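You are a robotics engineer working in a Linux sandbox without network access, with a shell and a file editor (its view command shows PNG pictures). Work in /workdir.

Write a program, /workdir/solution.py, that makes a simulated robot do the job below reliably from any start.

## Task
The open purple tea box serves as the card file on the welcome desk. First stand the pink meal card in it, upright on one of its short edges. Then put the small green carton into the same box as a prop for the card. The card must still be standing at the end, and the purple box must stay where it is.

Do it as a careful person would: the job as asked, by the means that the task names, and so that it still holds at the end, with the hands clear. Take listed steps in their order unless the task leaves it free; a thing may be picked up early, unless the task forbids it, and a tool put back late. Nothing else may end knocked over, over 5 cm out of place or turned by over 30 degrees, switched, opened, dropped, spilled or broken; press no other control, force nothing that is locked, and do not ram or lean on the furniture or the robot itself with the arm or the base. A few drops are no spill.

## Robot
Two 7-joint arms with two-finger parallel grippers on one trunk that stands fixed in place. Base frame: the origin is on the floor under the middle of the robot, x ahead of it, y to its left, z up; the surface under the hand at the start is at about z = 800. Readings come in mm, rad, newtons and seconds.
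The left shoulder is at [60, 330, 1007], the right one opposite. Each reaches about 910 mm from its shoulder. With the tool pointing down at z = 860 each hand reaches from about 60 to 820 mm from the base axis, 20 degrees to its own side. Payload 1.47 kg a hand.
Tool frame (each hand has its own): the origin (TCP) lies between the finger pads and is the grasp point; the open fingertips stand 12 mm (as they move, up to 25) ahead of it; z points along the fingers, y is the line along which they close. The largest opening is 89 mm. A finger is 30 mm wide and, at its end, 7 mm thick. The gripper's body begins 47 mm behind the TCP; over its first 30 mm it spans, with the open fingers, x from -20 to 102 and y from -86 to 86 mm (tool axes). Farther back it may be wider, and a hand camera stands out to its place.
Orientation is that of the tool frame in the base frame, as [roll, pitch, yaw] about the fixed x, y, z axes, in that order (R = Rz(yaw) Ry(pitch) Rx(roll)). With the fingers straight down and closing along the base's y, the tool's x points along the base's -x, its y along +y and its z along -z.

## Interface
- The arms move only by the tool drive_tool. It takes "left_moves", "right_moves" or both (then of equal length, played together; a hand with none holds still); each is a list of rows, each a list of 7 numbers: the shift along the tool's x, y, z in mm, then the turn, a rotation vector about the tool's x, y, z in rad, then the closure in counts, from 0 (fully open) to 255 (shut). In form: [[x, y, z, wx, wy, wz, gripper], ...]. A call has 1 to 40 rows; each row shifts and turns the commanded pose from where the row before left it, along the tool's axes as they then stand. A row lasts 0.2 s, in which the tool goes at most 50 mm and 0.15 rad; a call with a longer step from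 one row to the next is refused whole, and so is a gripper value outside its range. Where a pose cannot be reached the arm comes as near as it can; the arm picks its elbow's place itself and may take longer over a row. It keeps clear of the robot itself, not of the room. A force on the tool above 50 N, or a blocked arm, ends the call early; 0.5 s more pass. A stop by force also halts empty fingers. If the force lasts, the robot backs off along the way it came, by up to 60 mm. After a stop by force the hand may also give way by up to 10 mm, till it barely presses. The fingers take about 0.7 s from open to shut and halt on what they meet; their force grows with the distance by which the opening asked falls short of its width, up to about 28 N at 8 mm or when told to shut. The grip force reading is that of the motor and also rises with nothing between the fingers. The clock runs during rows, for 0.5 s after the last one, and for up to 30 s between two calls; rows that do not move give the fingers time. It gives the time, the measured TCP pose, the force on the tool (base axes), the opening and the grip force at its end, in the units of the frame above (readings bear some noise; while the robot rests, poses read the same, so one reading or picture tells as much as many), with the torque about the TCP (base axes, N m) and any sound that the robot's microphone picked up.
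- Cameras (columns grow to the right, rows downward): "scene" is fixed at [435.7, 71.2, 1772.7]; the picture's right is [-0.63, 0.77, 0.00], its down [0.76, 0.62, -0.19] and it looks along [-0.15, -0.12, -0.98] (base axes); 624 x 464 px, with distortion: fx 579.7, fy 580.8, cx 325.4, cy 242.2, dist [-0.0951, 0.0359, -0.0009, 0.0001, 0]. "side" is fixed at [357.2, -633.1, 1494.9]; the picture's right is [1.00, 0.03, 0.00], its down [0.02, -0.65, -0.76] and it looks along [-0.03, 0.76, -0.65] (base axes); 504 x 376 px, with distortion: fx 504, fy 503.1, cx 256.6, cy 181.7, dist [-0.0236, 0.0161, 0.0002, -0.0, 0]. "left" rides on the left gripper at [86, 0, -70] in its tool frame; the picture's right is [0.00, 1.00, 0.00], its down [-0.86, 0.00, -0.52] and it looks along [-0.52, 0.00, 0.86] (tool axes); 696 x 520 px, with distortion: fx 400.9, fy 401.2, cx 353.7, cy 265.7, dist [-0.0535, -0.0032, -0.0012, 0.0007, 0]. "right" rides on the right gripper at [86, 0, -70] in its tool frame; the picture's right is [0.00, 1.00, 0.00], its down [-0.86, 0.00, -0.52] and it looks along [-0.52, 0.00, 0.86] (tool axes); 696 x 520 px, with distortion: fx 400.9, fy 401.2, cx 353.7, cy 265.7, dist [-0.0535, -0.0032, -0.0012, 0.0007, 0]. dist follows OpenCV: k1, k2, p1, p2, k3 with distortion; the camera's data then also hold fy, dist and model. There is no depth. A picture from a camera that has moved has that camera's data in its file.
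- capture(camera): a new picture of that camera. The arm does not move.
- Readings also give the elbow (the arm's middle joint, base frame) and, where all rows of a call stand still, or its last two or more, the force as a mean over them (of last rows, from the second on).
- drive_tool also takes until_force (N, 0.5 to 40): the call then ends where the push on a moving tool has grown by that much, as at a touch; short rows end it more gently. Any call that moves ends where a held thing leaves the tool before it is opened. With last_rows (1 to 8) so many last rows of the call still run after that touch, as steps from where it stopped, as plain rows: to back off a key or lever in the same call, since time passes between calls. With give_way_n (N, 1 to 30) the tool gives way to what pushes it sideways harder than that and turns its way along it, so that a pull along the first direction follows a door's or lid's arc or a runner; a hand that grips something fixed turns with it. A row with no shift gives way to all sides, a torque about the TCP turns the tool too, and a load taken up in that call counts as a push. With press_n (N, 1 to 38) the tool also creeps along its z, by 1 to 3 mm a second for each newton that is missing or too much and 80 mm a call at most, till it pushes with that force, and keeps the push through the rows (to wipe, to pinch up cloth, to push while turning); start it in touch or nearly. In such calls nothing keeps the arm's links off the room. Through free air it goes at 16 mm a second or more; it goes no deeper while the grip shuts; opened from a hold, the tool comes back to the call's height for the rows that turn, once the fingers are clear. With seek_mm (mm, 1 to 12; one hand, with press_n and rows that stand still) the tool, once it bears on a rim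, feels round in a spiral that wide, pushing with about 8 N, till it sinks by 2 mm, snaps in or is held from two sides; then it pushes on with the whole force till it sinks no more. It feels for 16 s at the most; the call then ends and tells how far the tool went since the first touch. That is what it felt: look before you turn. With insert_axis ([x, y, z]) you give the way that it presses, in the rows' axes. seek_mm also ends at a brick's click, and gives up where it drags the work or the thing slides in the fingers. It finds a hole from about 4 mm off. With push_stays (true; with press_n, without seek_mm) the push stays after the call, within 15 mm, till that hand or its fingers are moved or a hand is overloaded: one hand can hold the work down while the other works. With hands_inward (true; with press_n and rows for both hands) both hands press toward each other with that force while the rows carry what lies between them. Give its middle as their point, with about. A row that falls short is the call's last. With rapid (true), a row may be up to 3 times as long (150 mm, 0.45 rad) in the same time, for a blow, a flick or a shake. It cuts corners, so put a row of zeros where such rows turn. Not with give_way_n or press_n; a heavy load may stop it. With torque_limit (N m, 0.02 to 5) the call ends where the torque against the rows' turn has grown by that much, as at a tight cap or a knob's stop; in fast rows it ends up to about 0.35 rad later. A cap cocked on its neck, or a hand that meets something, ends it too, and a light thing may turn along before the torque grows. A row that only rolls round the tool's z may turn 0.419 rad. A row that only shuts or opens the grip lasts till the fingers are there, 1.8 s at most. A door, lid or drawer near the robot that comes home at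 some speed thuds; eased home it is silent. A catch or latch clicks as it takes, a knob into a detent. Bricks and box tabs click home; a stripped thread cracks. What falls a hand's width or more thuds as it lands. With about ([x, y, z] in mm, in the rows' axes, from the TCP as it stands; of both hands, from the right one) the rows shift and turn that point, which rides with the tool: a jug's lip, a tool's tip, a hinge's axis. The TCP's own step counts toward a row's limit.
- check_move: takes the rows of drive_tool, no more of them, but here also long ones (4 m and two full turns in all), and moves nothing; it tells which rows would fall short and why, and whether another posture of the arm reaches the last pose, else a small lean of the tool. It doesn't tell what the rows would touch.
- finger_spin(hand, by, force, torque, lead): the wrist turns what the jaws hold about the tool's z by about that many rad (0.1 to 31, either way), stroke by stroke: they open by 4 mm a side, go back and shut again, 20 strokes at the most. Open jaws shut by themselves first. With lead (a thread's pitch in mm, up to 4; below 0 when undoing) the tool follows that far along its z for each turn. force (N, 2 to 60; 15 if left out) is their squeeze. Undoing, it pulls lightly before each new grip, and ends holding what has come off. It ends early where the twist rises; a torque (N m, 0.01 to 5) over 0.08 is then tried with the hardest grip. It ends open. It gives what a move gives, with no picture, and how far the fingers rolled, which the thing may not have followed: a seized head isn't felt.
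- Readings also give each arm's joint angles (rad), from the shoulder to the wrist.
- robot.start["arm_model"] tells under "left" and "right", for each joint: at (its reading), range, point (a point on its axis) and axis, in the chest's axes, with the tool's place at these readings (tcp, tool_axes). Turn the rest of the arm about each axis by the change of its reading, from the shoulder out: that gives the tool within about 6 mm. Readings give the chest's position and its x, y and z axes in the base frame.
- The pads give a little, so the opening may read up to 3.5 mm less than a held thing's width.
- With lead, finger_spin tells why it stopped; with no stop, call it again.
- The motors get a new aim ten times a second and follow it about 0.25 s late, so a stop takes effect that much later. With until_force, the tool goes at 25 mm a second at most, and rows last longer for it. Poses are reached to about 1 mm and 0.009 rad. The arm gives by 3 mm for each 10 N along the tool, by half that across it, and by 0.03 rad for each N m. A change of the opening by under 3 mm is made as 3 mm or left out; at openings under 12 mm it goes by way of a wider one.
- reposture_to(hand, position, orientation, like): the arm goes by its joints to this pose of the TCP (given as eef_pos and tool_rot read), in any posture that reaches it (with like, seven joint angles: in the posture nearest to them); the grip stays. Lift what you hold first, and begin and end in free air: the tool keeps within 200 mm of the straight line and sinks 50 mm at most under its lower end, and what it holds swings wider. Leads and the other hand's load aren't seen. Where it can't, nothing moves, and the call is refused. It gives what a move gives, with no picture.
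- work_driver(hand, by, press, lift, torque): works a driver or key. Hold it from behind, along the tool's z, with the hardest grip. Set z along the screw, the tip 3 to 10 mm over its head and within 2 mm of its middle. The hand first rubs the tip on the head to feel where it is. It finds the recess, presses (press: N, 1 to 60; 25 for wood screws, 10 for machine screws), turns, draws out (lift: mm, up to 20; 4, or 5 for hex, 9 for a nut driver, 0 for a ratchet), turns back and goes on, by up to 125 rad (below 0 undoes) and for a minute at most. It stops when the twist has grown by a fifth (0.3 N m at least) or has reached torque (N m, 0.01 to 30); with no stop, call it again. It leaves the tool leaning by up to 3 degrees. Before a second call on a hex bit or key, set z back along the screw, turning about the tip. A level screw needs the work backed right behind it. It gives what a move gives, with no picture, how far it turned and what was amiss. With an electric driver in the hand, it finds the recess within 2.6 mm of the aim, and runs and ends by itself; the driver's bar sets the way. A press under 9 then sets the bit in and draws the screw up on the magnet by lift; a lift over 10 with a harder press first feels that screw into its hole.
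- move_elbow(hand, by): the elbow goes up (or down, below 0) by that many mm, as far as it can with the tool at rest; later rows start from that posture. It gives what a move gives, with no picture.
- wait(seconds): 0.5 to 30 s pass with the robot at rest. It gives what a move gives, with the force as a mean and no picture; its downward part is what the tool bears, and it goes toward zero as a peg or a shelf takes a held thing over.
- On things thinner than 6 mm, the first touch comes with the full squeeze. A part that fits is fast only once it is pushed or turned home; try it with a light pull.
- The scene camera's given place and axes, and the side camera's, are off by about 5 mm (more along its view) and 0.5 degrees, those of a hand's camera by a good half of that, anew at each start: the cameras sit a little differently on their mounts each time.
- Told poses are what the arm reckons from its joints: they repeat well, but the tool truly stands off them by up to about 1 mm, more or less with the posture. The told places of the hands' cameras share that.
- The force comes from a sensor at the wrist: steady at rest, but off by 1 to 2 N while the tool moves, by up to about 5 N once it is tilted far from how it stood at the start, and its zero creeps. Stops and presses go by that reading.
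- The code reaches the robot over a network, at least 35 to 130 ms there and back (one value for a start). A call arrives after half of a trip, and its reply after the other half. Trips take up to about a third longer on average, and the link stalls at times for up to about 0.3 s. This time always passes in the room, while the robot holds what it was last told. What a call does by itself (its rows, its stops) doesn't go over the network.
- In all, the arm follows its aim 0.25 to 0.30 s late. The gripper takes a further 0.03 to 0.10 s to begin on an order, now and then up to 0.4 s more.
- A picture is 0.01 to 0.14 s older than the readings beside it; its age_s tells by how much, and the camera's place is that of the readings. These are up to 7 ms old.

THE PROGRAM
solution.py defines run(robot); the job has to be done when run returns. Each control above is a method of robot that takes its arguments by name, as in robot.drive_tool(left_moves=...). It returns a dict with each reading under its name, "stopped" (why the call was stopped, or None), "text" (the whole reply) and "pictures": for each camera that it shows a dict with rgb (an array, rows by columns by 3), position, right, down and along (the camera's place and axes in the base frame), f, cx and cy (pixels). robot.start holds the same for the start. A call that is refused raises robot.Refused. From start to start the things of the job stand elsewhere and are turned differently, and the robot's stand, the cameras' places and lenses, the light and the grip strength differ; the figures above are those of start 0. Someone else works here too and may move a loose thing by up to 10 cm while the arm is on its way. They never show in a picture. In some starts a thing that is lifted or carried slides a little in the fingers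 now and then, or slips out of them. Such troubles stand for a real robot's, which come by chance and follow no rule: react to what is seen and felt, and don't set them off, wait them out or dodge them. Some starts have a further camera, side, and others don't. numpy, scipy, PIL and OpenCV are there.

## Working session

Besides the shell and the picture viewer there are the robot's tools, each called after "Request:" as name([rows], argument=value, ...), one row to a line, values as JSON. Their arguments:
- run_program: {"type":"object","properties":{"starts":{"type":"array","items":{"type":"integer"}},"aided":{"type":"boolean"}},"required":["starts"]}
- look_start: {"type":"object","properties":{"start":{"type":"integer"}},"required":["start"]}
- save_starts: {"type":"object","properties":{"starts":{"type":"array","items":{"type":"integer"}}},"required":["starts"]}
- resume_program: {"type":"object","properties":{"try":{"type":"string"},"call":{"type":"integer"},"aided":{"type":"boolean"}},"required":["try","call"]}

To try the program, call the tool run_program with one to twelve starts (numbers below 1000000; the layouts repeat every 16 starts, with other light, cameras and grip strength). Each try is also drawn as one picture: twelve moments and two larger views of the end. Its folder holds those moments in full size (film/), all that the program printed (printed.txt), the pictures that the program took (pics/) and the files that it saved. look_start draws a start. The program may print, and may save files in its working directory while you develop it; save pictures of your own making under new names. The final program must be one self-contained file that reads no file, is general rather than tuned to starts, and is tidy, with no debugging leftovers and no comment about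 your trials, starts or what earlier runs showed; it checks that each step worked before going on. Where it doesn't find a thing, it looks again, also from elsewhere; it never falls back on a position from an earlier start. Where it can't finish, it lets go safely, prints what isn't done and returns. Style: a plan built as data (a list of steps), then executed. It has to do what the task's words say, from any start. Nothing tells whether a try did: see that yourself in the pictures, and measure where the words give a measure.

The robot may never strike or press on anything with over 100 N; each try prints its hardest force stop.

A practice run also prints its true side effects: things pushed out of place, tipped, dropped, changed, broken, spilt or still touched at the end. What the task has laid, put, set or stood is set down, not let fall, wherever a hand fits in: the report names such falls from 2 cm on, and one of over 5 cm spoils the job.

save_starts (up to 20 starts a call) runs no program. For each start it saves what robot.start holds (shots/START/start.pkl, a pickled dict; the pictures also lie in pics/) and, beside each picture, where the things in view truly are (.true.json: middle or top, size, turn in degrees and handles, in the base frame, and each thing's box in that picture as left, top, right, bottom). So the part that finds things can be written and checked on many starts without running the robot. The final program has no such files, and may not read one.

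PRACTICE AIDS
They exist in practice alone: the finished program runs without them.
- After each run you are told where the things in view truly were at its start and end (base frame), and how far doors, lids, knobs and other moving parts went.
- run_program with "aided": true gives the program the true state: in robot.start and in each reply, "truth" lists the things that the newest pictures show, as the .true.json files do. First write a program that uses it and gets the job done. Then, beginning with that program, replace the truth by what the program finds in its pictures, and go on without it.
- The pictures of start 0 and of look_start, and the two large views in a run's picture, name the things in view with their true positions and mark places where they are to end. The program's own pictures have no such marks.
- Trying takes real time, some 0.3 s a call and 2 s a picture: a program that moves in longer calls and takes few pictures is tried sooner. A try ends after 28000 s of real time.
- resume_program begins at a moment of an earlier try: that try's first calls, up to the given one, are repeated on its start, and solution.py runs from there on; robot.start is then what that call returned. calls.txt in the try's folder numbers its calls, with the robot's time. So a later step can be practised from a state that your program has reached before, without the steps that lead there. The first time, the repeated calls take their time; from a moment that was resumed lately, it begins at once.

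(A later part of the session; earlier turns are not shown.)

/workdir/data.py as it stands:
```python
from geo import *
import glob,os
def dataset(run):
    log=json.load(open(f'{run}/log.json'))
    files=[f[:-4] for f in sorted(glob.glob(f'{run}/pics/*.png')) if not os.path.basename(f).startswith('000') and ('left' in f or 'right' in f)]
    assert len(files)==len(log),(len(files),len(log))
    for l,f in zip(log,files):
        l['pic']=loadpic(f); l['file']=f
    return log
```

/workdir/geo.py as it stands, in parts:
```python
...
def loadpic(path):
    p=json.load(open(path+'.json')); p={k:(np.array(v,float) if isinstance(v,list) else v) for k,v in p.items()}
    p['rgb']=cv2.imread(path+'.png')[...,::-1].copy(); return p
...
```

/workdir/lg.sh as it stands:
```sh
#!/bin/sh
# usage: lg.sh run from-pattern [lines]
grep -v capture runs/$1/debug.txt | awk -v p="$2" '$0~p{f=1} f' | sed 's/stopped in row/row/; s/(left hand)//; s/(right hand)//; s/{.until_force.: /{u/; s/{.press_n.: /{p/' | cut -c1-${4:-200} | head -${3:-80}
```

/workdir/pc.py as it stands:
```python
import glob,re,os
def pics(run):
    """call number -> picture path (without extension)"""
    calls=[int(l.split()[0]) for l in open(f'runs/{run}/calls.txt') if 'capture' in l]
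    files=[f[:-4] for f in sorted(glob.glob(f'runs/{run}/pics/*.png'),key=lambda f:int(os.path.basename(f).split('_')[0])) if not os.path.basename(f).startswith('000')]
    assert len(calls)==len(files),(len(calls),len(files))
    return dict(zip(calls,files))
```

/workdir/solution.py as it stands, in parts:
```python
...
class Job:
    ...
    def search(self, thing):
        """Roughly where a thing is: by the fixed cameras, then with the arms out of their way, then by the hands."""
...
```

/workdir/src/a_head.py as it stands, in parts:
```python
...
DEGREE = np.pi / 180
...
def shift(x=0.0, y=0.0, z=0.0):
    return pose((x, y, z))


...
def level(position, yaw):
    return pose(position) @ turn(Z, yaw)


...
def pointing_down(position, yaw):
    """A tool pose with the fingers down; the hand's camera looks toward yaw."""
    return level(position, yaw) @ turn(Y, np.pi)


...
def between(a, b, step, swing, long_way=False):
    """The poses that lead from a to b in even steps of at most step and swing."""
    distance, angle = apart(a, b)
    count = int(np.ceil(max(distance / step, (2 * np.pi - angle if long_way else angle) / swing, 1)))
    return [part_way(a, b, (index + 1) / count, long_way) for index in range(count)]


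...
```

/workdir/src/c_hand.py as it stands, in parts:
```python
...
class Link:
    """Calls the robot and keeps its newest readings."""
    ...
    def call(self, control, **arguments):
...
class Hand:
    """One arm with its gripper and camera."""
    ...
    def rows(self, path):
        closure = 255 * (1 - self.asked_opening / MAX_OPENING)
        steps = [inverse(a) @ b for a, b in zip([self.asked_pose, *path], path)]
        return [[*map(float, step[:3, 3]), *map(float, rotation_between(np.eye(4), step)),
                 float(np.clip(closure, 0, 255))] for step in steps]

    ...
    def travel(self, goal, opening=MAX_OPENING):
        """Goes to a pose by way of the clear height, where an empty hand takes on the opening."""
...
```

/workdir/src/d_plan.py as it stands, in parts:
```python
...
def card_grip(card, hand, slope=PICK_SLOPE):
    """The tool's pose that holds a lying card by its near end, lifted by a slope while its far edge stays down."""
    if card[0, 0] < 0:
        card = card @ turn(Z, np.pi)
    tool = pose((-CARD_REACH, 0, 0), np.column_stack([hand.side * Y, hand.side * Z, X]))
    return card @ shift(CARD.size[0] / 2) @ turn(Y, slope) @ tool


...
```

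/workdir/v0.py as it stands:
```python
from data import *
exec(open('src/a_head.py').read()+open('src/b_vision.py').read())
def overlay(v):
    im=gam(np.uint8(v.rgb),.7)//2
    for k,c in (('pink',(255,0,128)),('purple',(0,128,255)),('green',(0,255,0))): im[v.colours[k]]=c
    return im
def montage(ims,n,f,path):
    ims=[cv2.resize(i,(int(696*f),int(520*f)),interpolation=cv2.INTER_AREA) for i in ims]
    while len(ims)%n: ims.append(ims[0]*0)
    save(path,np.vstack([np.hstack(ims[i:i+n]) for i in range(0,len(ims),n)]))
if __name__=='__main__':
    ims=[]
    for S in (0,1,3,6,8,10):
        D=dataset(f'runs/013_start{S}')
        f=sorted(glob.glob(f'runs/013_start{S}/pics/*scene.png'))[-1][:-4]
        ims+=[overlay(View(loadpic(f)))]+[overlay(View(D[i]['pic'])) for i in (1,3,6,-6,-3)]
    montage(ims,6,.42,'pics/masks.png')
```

View /workdir/pics/m.png

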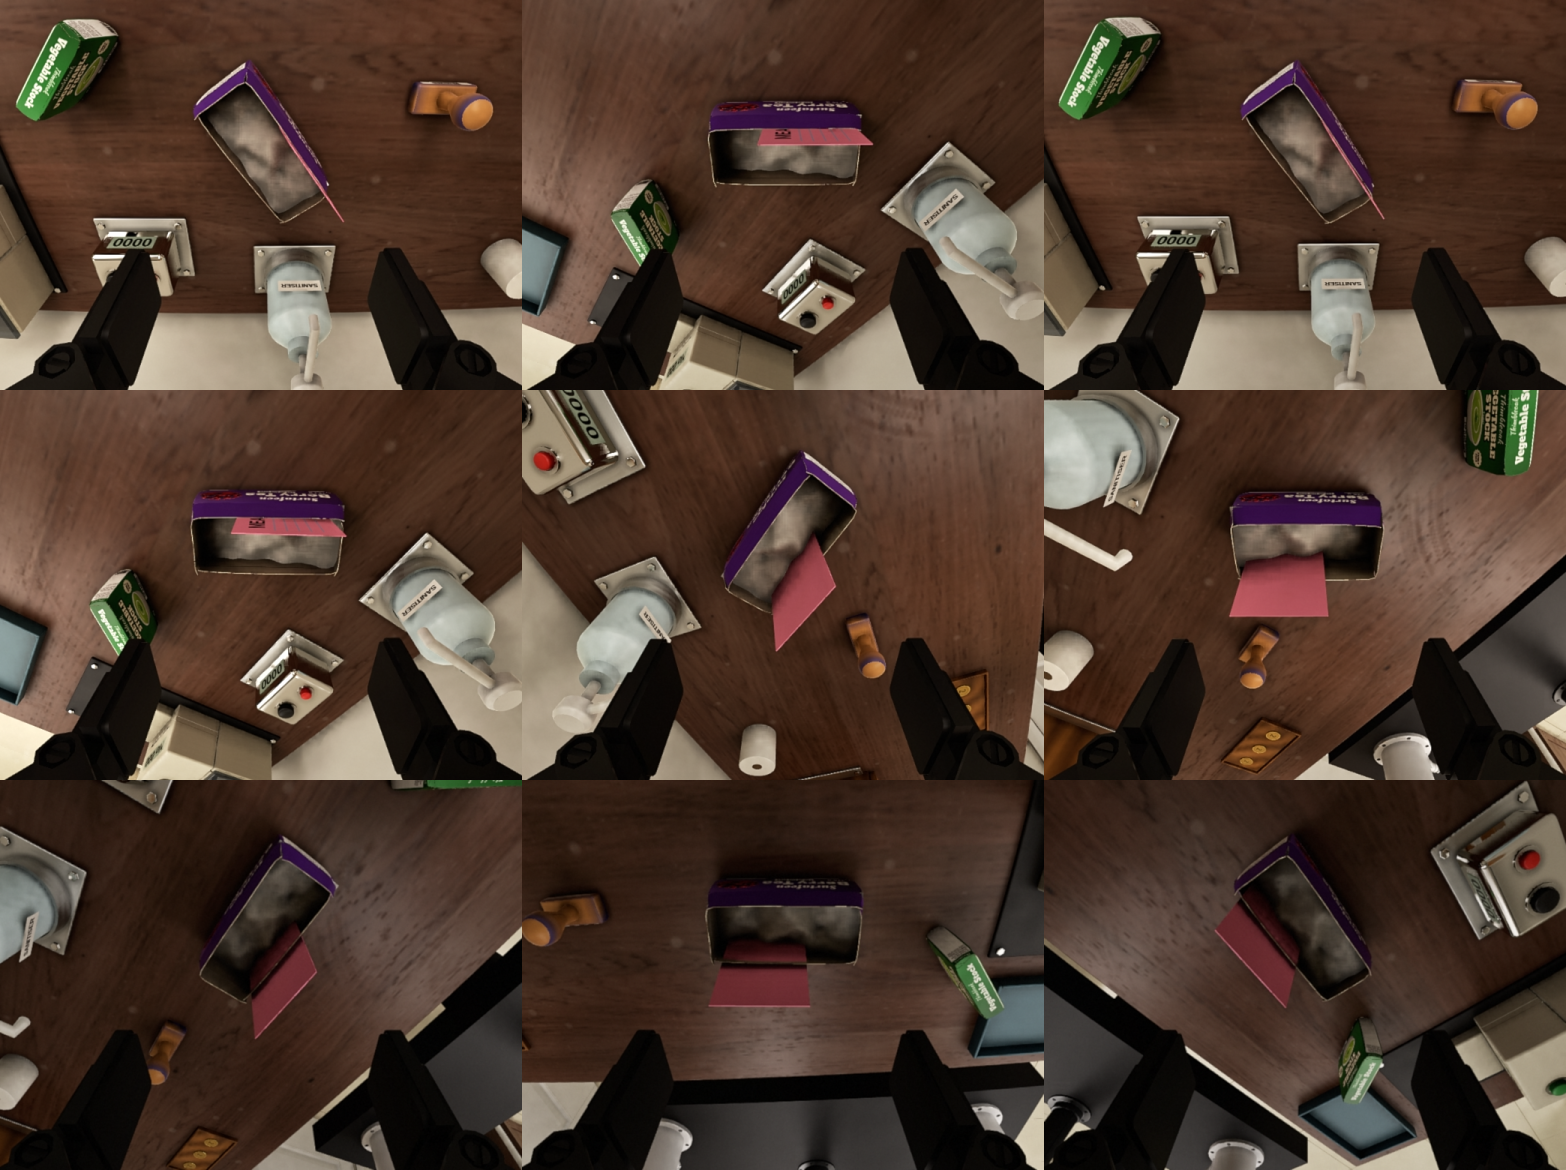

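```bash
cd /workdir && ./lg.sh 019_start1 "STEP pick up the card" 8 420; ./lg.sh 019_start2 "STEP pick up the card" 8 420; ./lg.sh 019_start3 "STEP pick up the card" 14;  ./lg.sh 019_start0 "STEP put the carton" 30 | tail -17; ./lg.sh 019_start3 "STEP put the carton" 30; grep -h "slide_card\|locate card" runs/019_start[123]/debug.txt
```

```text
STEP pick up the card call 144 real 287
    146 l 9  t 142.3 [263.1, 108.1, 1004.7] w 35.6 F [0.3, -0.3, 0.5] el 1269 
    148 l 1  t 143.3 [263.3, 107.9, 970.1] w 35.6 F [0.0, -0.5, 0.9] el 1270 
    149 check left hand would fall short: row 16 (row 16: the arm would meet the robot's body; short by 8.0 mm and 0.122 rad; no clear posture reaches the last pose from here; it does with the tool turned by [-0.105, 0.244, 0.0] rad about the base axes)
TROUBLE the left hand cannot get to [174.  67. 887.]
    151 l 2  t 144.5 [263.0, 107.0, 1004.3] w 35.6 F [0.5, -0.5, 0.4] el 1269 
STEP bring the card within grasp call 151 real 297
  best_seat left [17.5  3.1 -1.   0. ] (0.7s)
STEP pick up the card call 121 real 257
    123 l 9  t 116.6 [264.0, 159.9, 1005.2] w 36.5 F [0.0, 0.1, 0.0] el 1253 
    125 l 1  t 117.4 [263.0, 160.5, 969.9] w 36.5 F [0.3, 0.2, 0.6] el 1254 
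    126 check left hand would fall short: row 16 (row 16: the arm would meet the robot's body; short by 4.0 mm and 0.07 rad; no clear posture reaches the last pose from here; it does with the tool turned by [-0.122, 0.227, 0.0] rad about the base axes)
TROUBLE the left hand cannot get to [176. 117. 887.]
    128 l 2  t 118.5 [263.4, 160.5, 1005.5] w 36.5 F [-0.3, 0.2, 0.4] el 1253 
STEP bring the card within grasp call 128 real 266
  best_seat left [18.   0.   1.   3.1] (0.8s)
STEP pick up the card call 100 real 176
    102 l 9  t 88.0 [316.6, 58.3, 1005.8] w 36.1 F [-0.1, 0.2, -0.2] el 1299 
    104 l 1  t 88.9 [317.3, 58.1, 970.6] w 36.1 F [0.0, 0.2, -0.8] el 1301 
    106 l 16  t 92.8 [228.9, 16.0, 886.3] w 36.1 F [0.1, -0.5, 1.2] el 1255 
      fit card [319.3  58.7 801. ] [ 0.   0.  25.5] [[240.0, 138.0, 0.0]] True
  confirm card [319.3  58.7 801. ] [ 0.   0.  25.5] TRUE [318.0, 59.0, 801.0] 26.0 tilt 0 (0.0s)
    109 l 4  t 94.3 [228.6, 16.1, 810.2] w 36.1 F [0.5, -0.2, 1.3] el 1209 
    110 l 7 {u4} t 96.6 [264.7, 33.6, 809.7] w 36.1 F [0.5, -0.3, 1.4] el 1219 
    111 l 4  t 98.0 [264.5, 33.9, 824.6] w 16.1 F [0.2, -0.4, 1.1] el 1229 
    112 l 2  t 99.6 [264.5, 33.6, 824.7] w 2.3 F [0.3, -0.6, 1.5] el 1229 
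    114 l 6  t 101.5 [309.6, 32.8, 871.7] w 2.3 F [0.4, -0.3, 1.4] el 1258 
    116 l 4  t 103.0 [309.5, 33.2, 970.3] w 2.3 F [0.6, -0.2, 1.3] el 1294 
    118 l 16  t 106.9 [382.1, 89.6, 1055.7] w 2.3 F [0.4, 0.1, -0.3] el 1303 
STEP stand the card in the box call 118 real 224
      fit box [534.1   4.9 839. ] [ 0.   0.  34.8] [[111.0, 51.0, 0.0]] True
  confirm box [534.1   4.9 839. ] [ 0.   0.  34.8] TRUE [533.0, 4.0, 839.0] 34.0 tilt 0 (0.0s)
  slip [ 1.6  0.  -1. ] [ 0.  -0.3  0. ] TRUE [524.0, 3.0, 928.0] 32.0 tilt 0 (0.0s)
    258 r 1  t 303.2 [501.9, -12.7, 971.1] w 23.7 F [0.1, -0.5, -0.6] el 1277 
    259 r 19 {u2} t 308.2 [501.3, -12.7, 895.8] w 23.7 F [0.2, -0.9, 0.2] el 1267 row 19 : TOUCH
    260 r 2  t 309.5 [501.3, -12.6, 895.8] w 29.2 F [0.2, -0.8, 0.4] el 1267 
    262 r 7  t 311.7 [501.4, -12.7, 945.3] w 29.2 F [0.2, -0.8, 0.1] el 1275 
STEP check the result call 262 real 670
    264 r 3  t 313.2 [501.6, -12.9, 1004.9] w 29.2 F [-0.2, -0.5, 0.0] el 1279 
    266 r 40  t 322.1 [525.9, -10.5, 1036.6] w 88.8 F [-0.2, -0.8, 0.2] el 1272 
    267 r 4  t 323.6 [528.6, -9.6, 1039.8] w 88.8 F [0.3, -0.4, -0.2] el 1269 
    270 r 8  t 326.1 [542.1, -7.4, 1039.8] w 88.8 F [-0.4, -0.9, 0.1] el 1262 
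      fit box [533.7   4.6 839. ] [ 0.   0.  33.5] [[153.0, 60.0, 0.0], [141.0, 36.0, 0.0]] True
  confirm box [533.7   4.6 839. ] [ 0.   0.  33.5] TRUE [533.0, 4.0, 839.0] 34.0 tilt 0 (0.0s)
  inspect_box foot [ 30.5  50.  -34.4] lean [-3.9 -8.5] inside True TRUE [537.0, 36.0, 866.0] -56.0 tilt 97 carton TRUE [523.0, 3.0, 839.0] 34.0 tilt 0 (22.0s)
STEP take the hands away call 271 real 692
    273 r 25  t 332.3 [329.3, -359.7, 1118.0] w 88.8 F [0.0, -0.6, -0.2] el 1240 
STEP put the carton in the box call 274 real 652
    276 r 7  t 301.2 [510.9, 71.2, 1026.2] w 23.7 F [-0.2, -0.6, -0.7] el 1246 
      fit box [510.8  30.3 839. ] [  0.    0.  -93.4] [[135.0, 69.0, 0.0]] True
  confirm box [510.8  30.3 839. ] [  0.    0.  -93.4] TRUE [511.0, 32.0, 839.0] -94.0 tilt 0 (0.0s)
  slip [ 4.5  0.  -4.3] [0.  2.4 0. ] TRUE [509.0, 42.0, 976.0] 86.0 tilt 1 (0.2s)
    279 r 5  t 303.2 [510.4, 65.7, 975.0] w 23.7 F [0.0, -0.3, -1.1] el 1244 
      fit box [509.5  30.3 839. ] [  0.    0.  -94.8] [[108.0, 48.0, 0.0]] True
  confirm box [509.5  30.3 839. ] [  0.    0.  -94.8] TRUE [511.0, 32.0, 839.0] -94.0 tilt 0 (0.0s)
  slip [ 5.1  0.  -4.7] [0.  2.2 0. ] TRUE [509.0, 35.0, 927.0] 87.0 tilt 3 (0.2s)
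    282 r 1  t 304.4 [511.5, 65.1, 967.0] w 23.7 F [0.0, 0.0, -1.1] el 1244 
    283 r 18 {u2} t 308.6 [511.3, 65.5, 896.5] w 23.7 F [-0.1, 0.1, -1.0] el 1235 
    284 r 2  t 309.9 [511.3, 65.5, 896.6] w 29.2 F [-0.1, 0.1, -0.2] el 1235 
    286 r 7  t 311.9 [511.0, 65.2, 946.5] w 29.2 F [0.0, 0.0, -0.6] el 1243 
STEP check the result call 286 real 682
    288 r 3  t 313.3 [511.0, 64.9, 1004.5] w 29.2 F [0.2, 0.0, -0.1] el 1245 
    290 r 5  t 315.0 [518.7, 41.9, 1040.8] w 88.8 F [-0.1, -0.1, -0.4] el 1254 
    293 r 8  t 317.5 [524.6, 29.0, 1039.0] w 88.8 F [0.1, 0.1, -0.7] el 1256 
      fit box [509.2  31.3 839. ] [  0.    0.  -93.5] [[216.0, 45.0, 0.0], [192.0, 36.0, 0.0]] True
  confirm box [509.2  31.3 839. ] [  0.    0.  -93.5] TRUE [511.0, 32.0, 839.0] -94.0 tilt 0 (0.0s)
  inspect_box foot [ 18.2 -16.5 -38.7] lean [ 0.5 -7. ] inside True TRUE [485.0, 14.0, 866.0] -4.0 tilt 96 carton TRUE [509.0, 37.0, 839.0] 86.0 tilt 0 (10.2s)
STEP take the hands away call 294 real 693
    296 r 19  t 322.2 [330.8, -359.7, 1120.5] w 88.8 F [0.2, 0.5, -0.3] el 1229 
  locate card [335.9  90.1 801. ] [   0.     0.  -178.4] TRUE [336.0, 91.0, 801.0] -178.0 tilt 0 (14.6s)
  slide_card right 88.8 [335.9  90.1 814.5] [180.    0.   91.6] way [-9.2 24.6  0. ] swing 27 cost 2.2 (36.7s)
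  locate card [331.4 107.5 801. ] [ 0.   0.  19.2] TRUE [331.0, 107.0, 801.0] -161.0 tilt 0 (13.7s)
  slide_card right 88.8 [331.4 107.5 814.5] [180.    0.  109.2] way [-4.7  7.2  0. ] swing 10 cost 2.1 (27.4s)
  locate card [330.1 111.4 801. ] [   0.     0.  -155.5] TRUE [330.0, 111.0, 801.0] -156.0 tilt 0 (15.2s)
  slide_card left 25.0 [343.1 111.3 827.3] [180.   0. 180.] way [-65.4  -1.4   0. ] swing 0 cost 1.4 (33.3s)
  locate card [263.1 107.9 801. ] [ 0.   0.  24.6] TRUE [263.0, 109.0, 801.0] -155.0 tilt 0 (14.7s)
  locate card [263.2 107.9 801. ] [ 0.   0.  24.6] TRUE [263.0, 109.0, 801.0] -155.0 tilt 0 (13.1s)
  locate card [263.1 107.9 801. ] [   0.     0.  -155.4] TRUE [263.0, 109.0, 801.0] -155.0 tilt 0 (13.9s)
  locate card [262.9 107.9 801. ] [ 0.   0.  24.6] TRUE [263.0, 109.0, 801.0] -155.0 tilt 0 (13.6s)
  locate card [263.1 107.9 801. ] [   0.     0.  -155.4] TRUE [263.0, 109.0, 801.0] -155.0 tilt 0 (13.2s)
  locate card [404.1 125.5 801. ] [ 0.   0.  96.2] TRUE [404.0, 126.0, 801.0] -83.0 tilt 0 (11.9s)
  slide_card left 88.8 [404.1 125.5 814.5] [-180.     0.  -173.8] way [-76.5  93.9   0. ] swing 112 cost 1.8 (50.3s)
  locate card [337.3 231.7 801. ] [ 0.  0. 27.] TRUE [337.0, 232.0, 801.0] 27.0 tilt 0 (14.2s)
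  slide_card left 25.0 [350.3 231.6 827.3] [180.   0. 180.] way [-72.2 -71.8   0. ] swing 0 cost 5.7 (34.9s)
  locate card [263.7 160.7 801. ] [   0.     0.  -153.7] TRUE [263.0, 161.0, 801.0] 27.0 tilt 0 (15.7s)
  locate card [263.6 160.8 801. ] [ 0.   0.  26.3] TRUE [263.0, 161.0, 801.0] 27.0 tilt 0 (12.7s)
  locate card [263.6 160.8 801. ] [   0.     0.  -153.8] TRUE [263.0, 161.0, 801.0] 27.0 tilt 0 (13.1s)
  locate card [263.6 160.5 801. ] [   0.     0.  -153.8] TRUE [263.0, 161.0, 801.0] 27.0 tilt 0 (14.1s)
  locate card [263.6 160.8 801. ] [ 0.   0.  26.3] TRUE [263.0, 161.0, 801.0] 27.0 tilt 0 (10.8s)
  locate card [374.8  57.7 801. ] [   0.     0.  -154.6] TRUE [376.0, 58.0, 801.0] 26.0 tilt 0 (11.5s)
  slide_card left 25.0 [387.8  57.7 827.3] [180.   0. 180.] way [-61.7   2.2   0. ] swing 0 cost 1.4 (29.7s)
  locate card [317.   58.1 801. ] [ 0.   0.  25.6] TRUE [318.0, 59.0, 801.0] 26.0 tilt 0 (15.2s)
```

```bash
cd /workdir && cat src/a_head.py src/b_vision.py src/c_hand.py src/d_plan.py > solution.py && cat >> solution.py <<'EOF'

def run(robot):
    link=Link(robot)
    hands=[Hand(link,n) for n in('left','right')]
    for h in hands: h.travel(pointing_down((330,360*h.side,1120),50*DEGREE*h.side))
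    for h in hands:
        h.travel(pointing_down((263,110*h.side,970),29*DEGREE*h.side),36)
        for back in (40,33) if h.side>0 else (40,):
          print(h.name,'back',back)
          for y in (20,50,80,110,140,170,200,230,260):
            out=[]
            for a in (18,22,26,30,34,38,42):
                card=level((263,y*h.side,801),a*DEGREE*h.side); grip=card_grip(card,h); inward=card[:3,0]
                before=shift(*(-back*inward-17*Z))@grip
                top=pointing_down((263,y*h.side,970),29*DEGREE*h.side); hov=shift(z=77)@before
                path=between(h.pose,top,60,.2)+between(top,hov,40,.13); n=len(path)
                path+=between(hov,before,25,.1)+between(before,grip,25,.1)
                t=link.call('check_move',**{h.name+'_moves':h.rows(path)})['text']
                if 'fall short' not in t: out.append('  ok  ')
                else:
                    import re
                    k=int(re.search(r'rows? (\d+)',t).group(1)); m=re.search(r'short by ([\d.]+)',t)
                    out.append(f"{k-n:+d}:{float(m.group(1)) if m else -1:3.0f}".ljust(6))
            print(f'{y:4d}',*out)
        h.travel(pointing_down((330,360*h.side,1120),50*DEGREE*h.side))
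EOF
```

```text
(no output)
```

Request:
resume_program(try="019_start1", call=4)

```text
start 1: the program ran to its end; ended at 43 s after 209 calls; force stops 0; side effects: none; picture: runs/020_start1/film.png
truly, at the start (base frame, mm): meal card middle [336.0, 91.0, 801.0], turned -178.0 degrees; tea box top [595.0, 54.0, 803.0], turned 179.0 degrees; stock cube box middle [385.0, -20.0, 836.0], turned 110.0 degrees; tea box middle [595.0, 54.0, 839.0], turned 179.0 degrees; coin middle [370.0, 350.0, 805.0], turned 90.0 degrees; rubber stamp middle [530.0, 314.0, 839.0], turned -90.0 degrees; coin middle [370.0, 400.0, 805.0], turned 90.0 degrees; coin dish middle [370.0, 400.0, 804.0], turned -90.0 degrees; coin middle [370.0, 450.0, 805.0], turned 90.0 degrees; ticket tray middle [350.0, -246.0, 810.0], turned -90.0 degrees; sanitiser pump middle [714.0, 40.0, 964.0], slid to -0.0 (shut 0.0, open 13.0); guest counter reset button middle [690.0, -136.0, 863.0], slid to -0.0 (shut 0.0, open 4.0); guest counter count button middle [690.0, -178.0, 863.0], slid to -0.0 (shut 0.0, open 4.0); ticket roll middle [710.0, 340.0, 829.0], turned 90.0 degrees
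truly, at the end (base frame, mm): meal card middle [336.0, 91.0, 801.0], turned -178.0 degrees; tea box top [595.0, 54.0, 803.0], turned 179.0 degrees; stock cube box middle [385.0, -20.0, 836.0], turned 110.0 degrees; tea box middle [595.0, 54.0, 839.0], turned 179.0 degrees; coin middle [370.0, 350.0, 805.0], turned 90.0 degrees; coin middle [370.0, 400.0, 805.0], turned 90.0 degrees; coin dish middle [370.0, 400.0, 804.0], turned -90.0 degrees; coin middle [370.0, 450.0, 805.0], turned 90.0 degrees; ticket tray middle [350.0, -246.0, 810.0], turned -90.0 degrees; rubber stamp middle [530.0, 314.0, 839.0], turned -90.0 degrees; meal ticket printer print button middle [628.0, -405.0, 888.0], slid to -0.0 (shut 0.0, open 4.0); meal ticket printer lid middle [716.0, -380.0, 892.0], turned to -0.0 degrees (shut 0.0, open 100.0)
truly, parts that move: sanitiser pump slides from 0 (shut) to 13 (open) mm: -0 at the start, -0 to -0 on the way, -0 at the end; guest counter reset button slides from 0 (shut) to 4 (open) mm: -0 at the start, -0 to -0 on the way, -0 at the end; guest counter count button slides from 0 (shut) to 4 (open) mm: -0 at the start, -0 to -0 on the way, -0 at the end; meal ticket printer print button slides from 0 (shut) to 4 (open) mm: -0 at the start, -0 to -0 on the way, -0 at the end; meal ticket printer lid turns from 0 (shut) to 100 (open) degrees: -0 at the start, -0 to -0 on the way, -0 at the end
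left back 40
  20 +0:  4   ok     ok   -4:  4 -4:  4 -4:  4 -3:  9
  50 -1:  5 +0:  7   ok     ok     ok   -3:  3 -3:  5
  80 -1:  7 -1:  3   ok     ok     ok     ok     ok  
 110 -1:  7 -1:  4 +0:  7   ok     ok     ok     ok  
 140 -1:  5 -1:  3 +0:  6   ok     ok     ok     ok  
 170   ok   +0:  4 +2: 10   ok     ok     ok     ok  
 200   ok     ok     ok     ok     ok     ok     ok  
 230 +0:  8 +5: 10   ok     ok     ok     ok     ok  
 260 -5:  8 -4:  4 -1:  8 +5: 18   ok     ok     ok  
left back 33
  20 +0:  5   ok     ok   -3:  8 -3:  8 -3:  8 -3:  8
  50   ok     ok     ok     ok     ok   -2:  8 -2:  8
  80 -1:  5 +0:  4   ok     ok     ok     ok     ok  
 110 -1:  5 +0:  8 +0:  5   ok     ok     ok     ok  
 140 +0:  7 +0:  7 +0:  3   ok     ok     ok     ok  
 170   ok     ok     ok     ok     ok     ok     ok  
 200   ok     ok     ok     ok     ok     ok     ok  
 230 -1:  4 +3:  6   ok     ok     ok     ok     ok  
 260 -5:  7 -4:  4 -2:  4 +2: 10   ok     ok     ok  
right back 40
  20 +0:  6   ok     ok     ok     ok   -2:  5 -2:  9
  50 -1:  3 +0:  5   ok     ok     ok     ok     ok  
  80 -1:  6   ok     ok     ok     ok     ok     ok  
 110 -1:  7 +0:  8 +0:  6   ok     ok     ok     ok  
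 140 -1:  4 -1:  3 +0:  6   ok     ok     ok     ok  
 170   ok   +0:  4 +2: 10   ok     ok     ok     ok  
 200   ok     ok     ok     ok     ok     ok     ok  
 230 -1:  8 +5: 15   ok     ok     ok     ok     ok  
 260 -6:  5 -4:  4 -2:  4 +3:  5   ok     ok     ok
```

```bash
cd /workdir && python - <<'EOF'
from pc import *
from v0 import *
P=pics('019_start0'); Q=pics('019_start3')
print({k:v.split('/')[-1] for k,v in Q.items() if k>260})
fs=[P[k] for k in (248,253,256)]+[Q[k] for k in (272,277,280)]
montage([gam(loadpic(f)['rgb'],.7) for f in fs],3,.75,'pics/m.png')
EOF
```

```text
{265: '295_right', 272: '302_right', 277: '308_right', 280: '311_right', 291: '323_right', 294: '326_right'}
```

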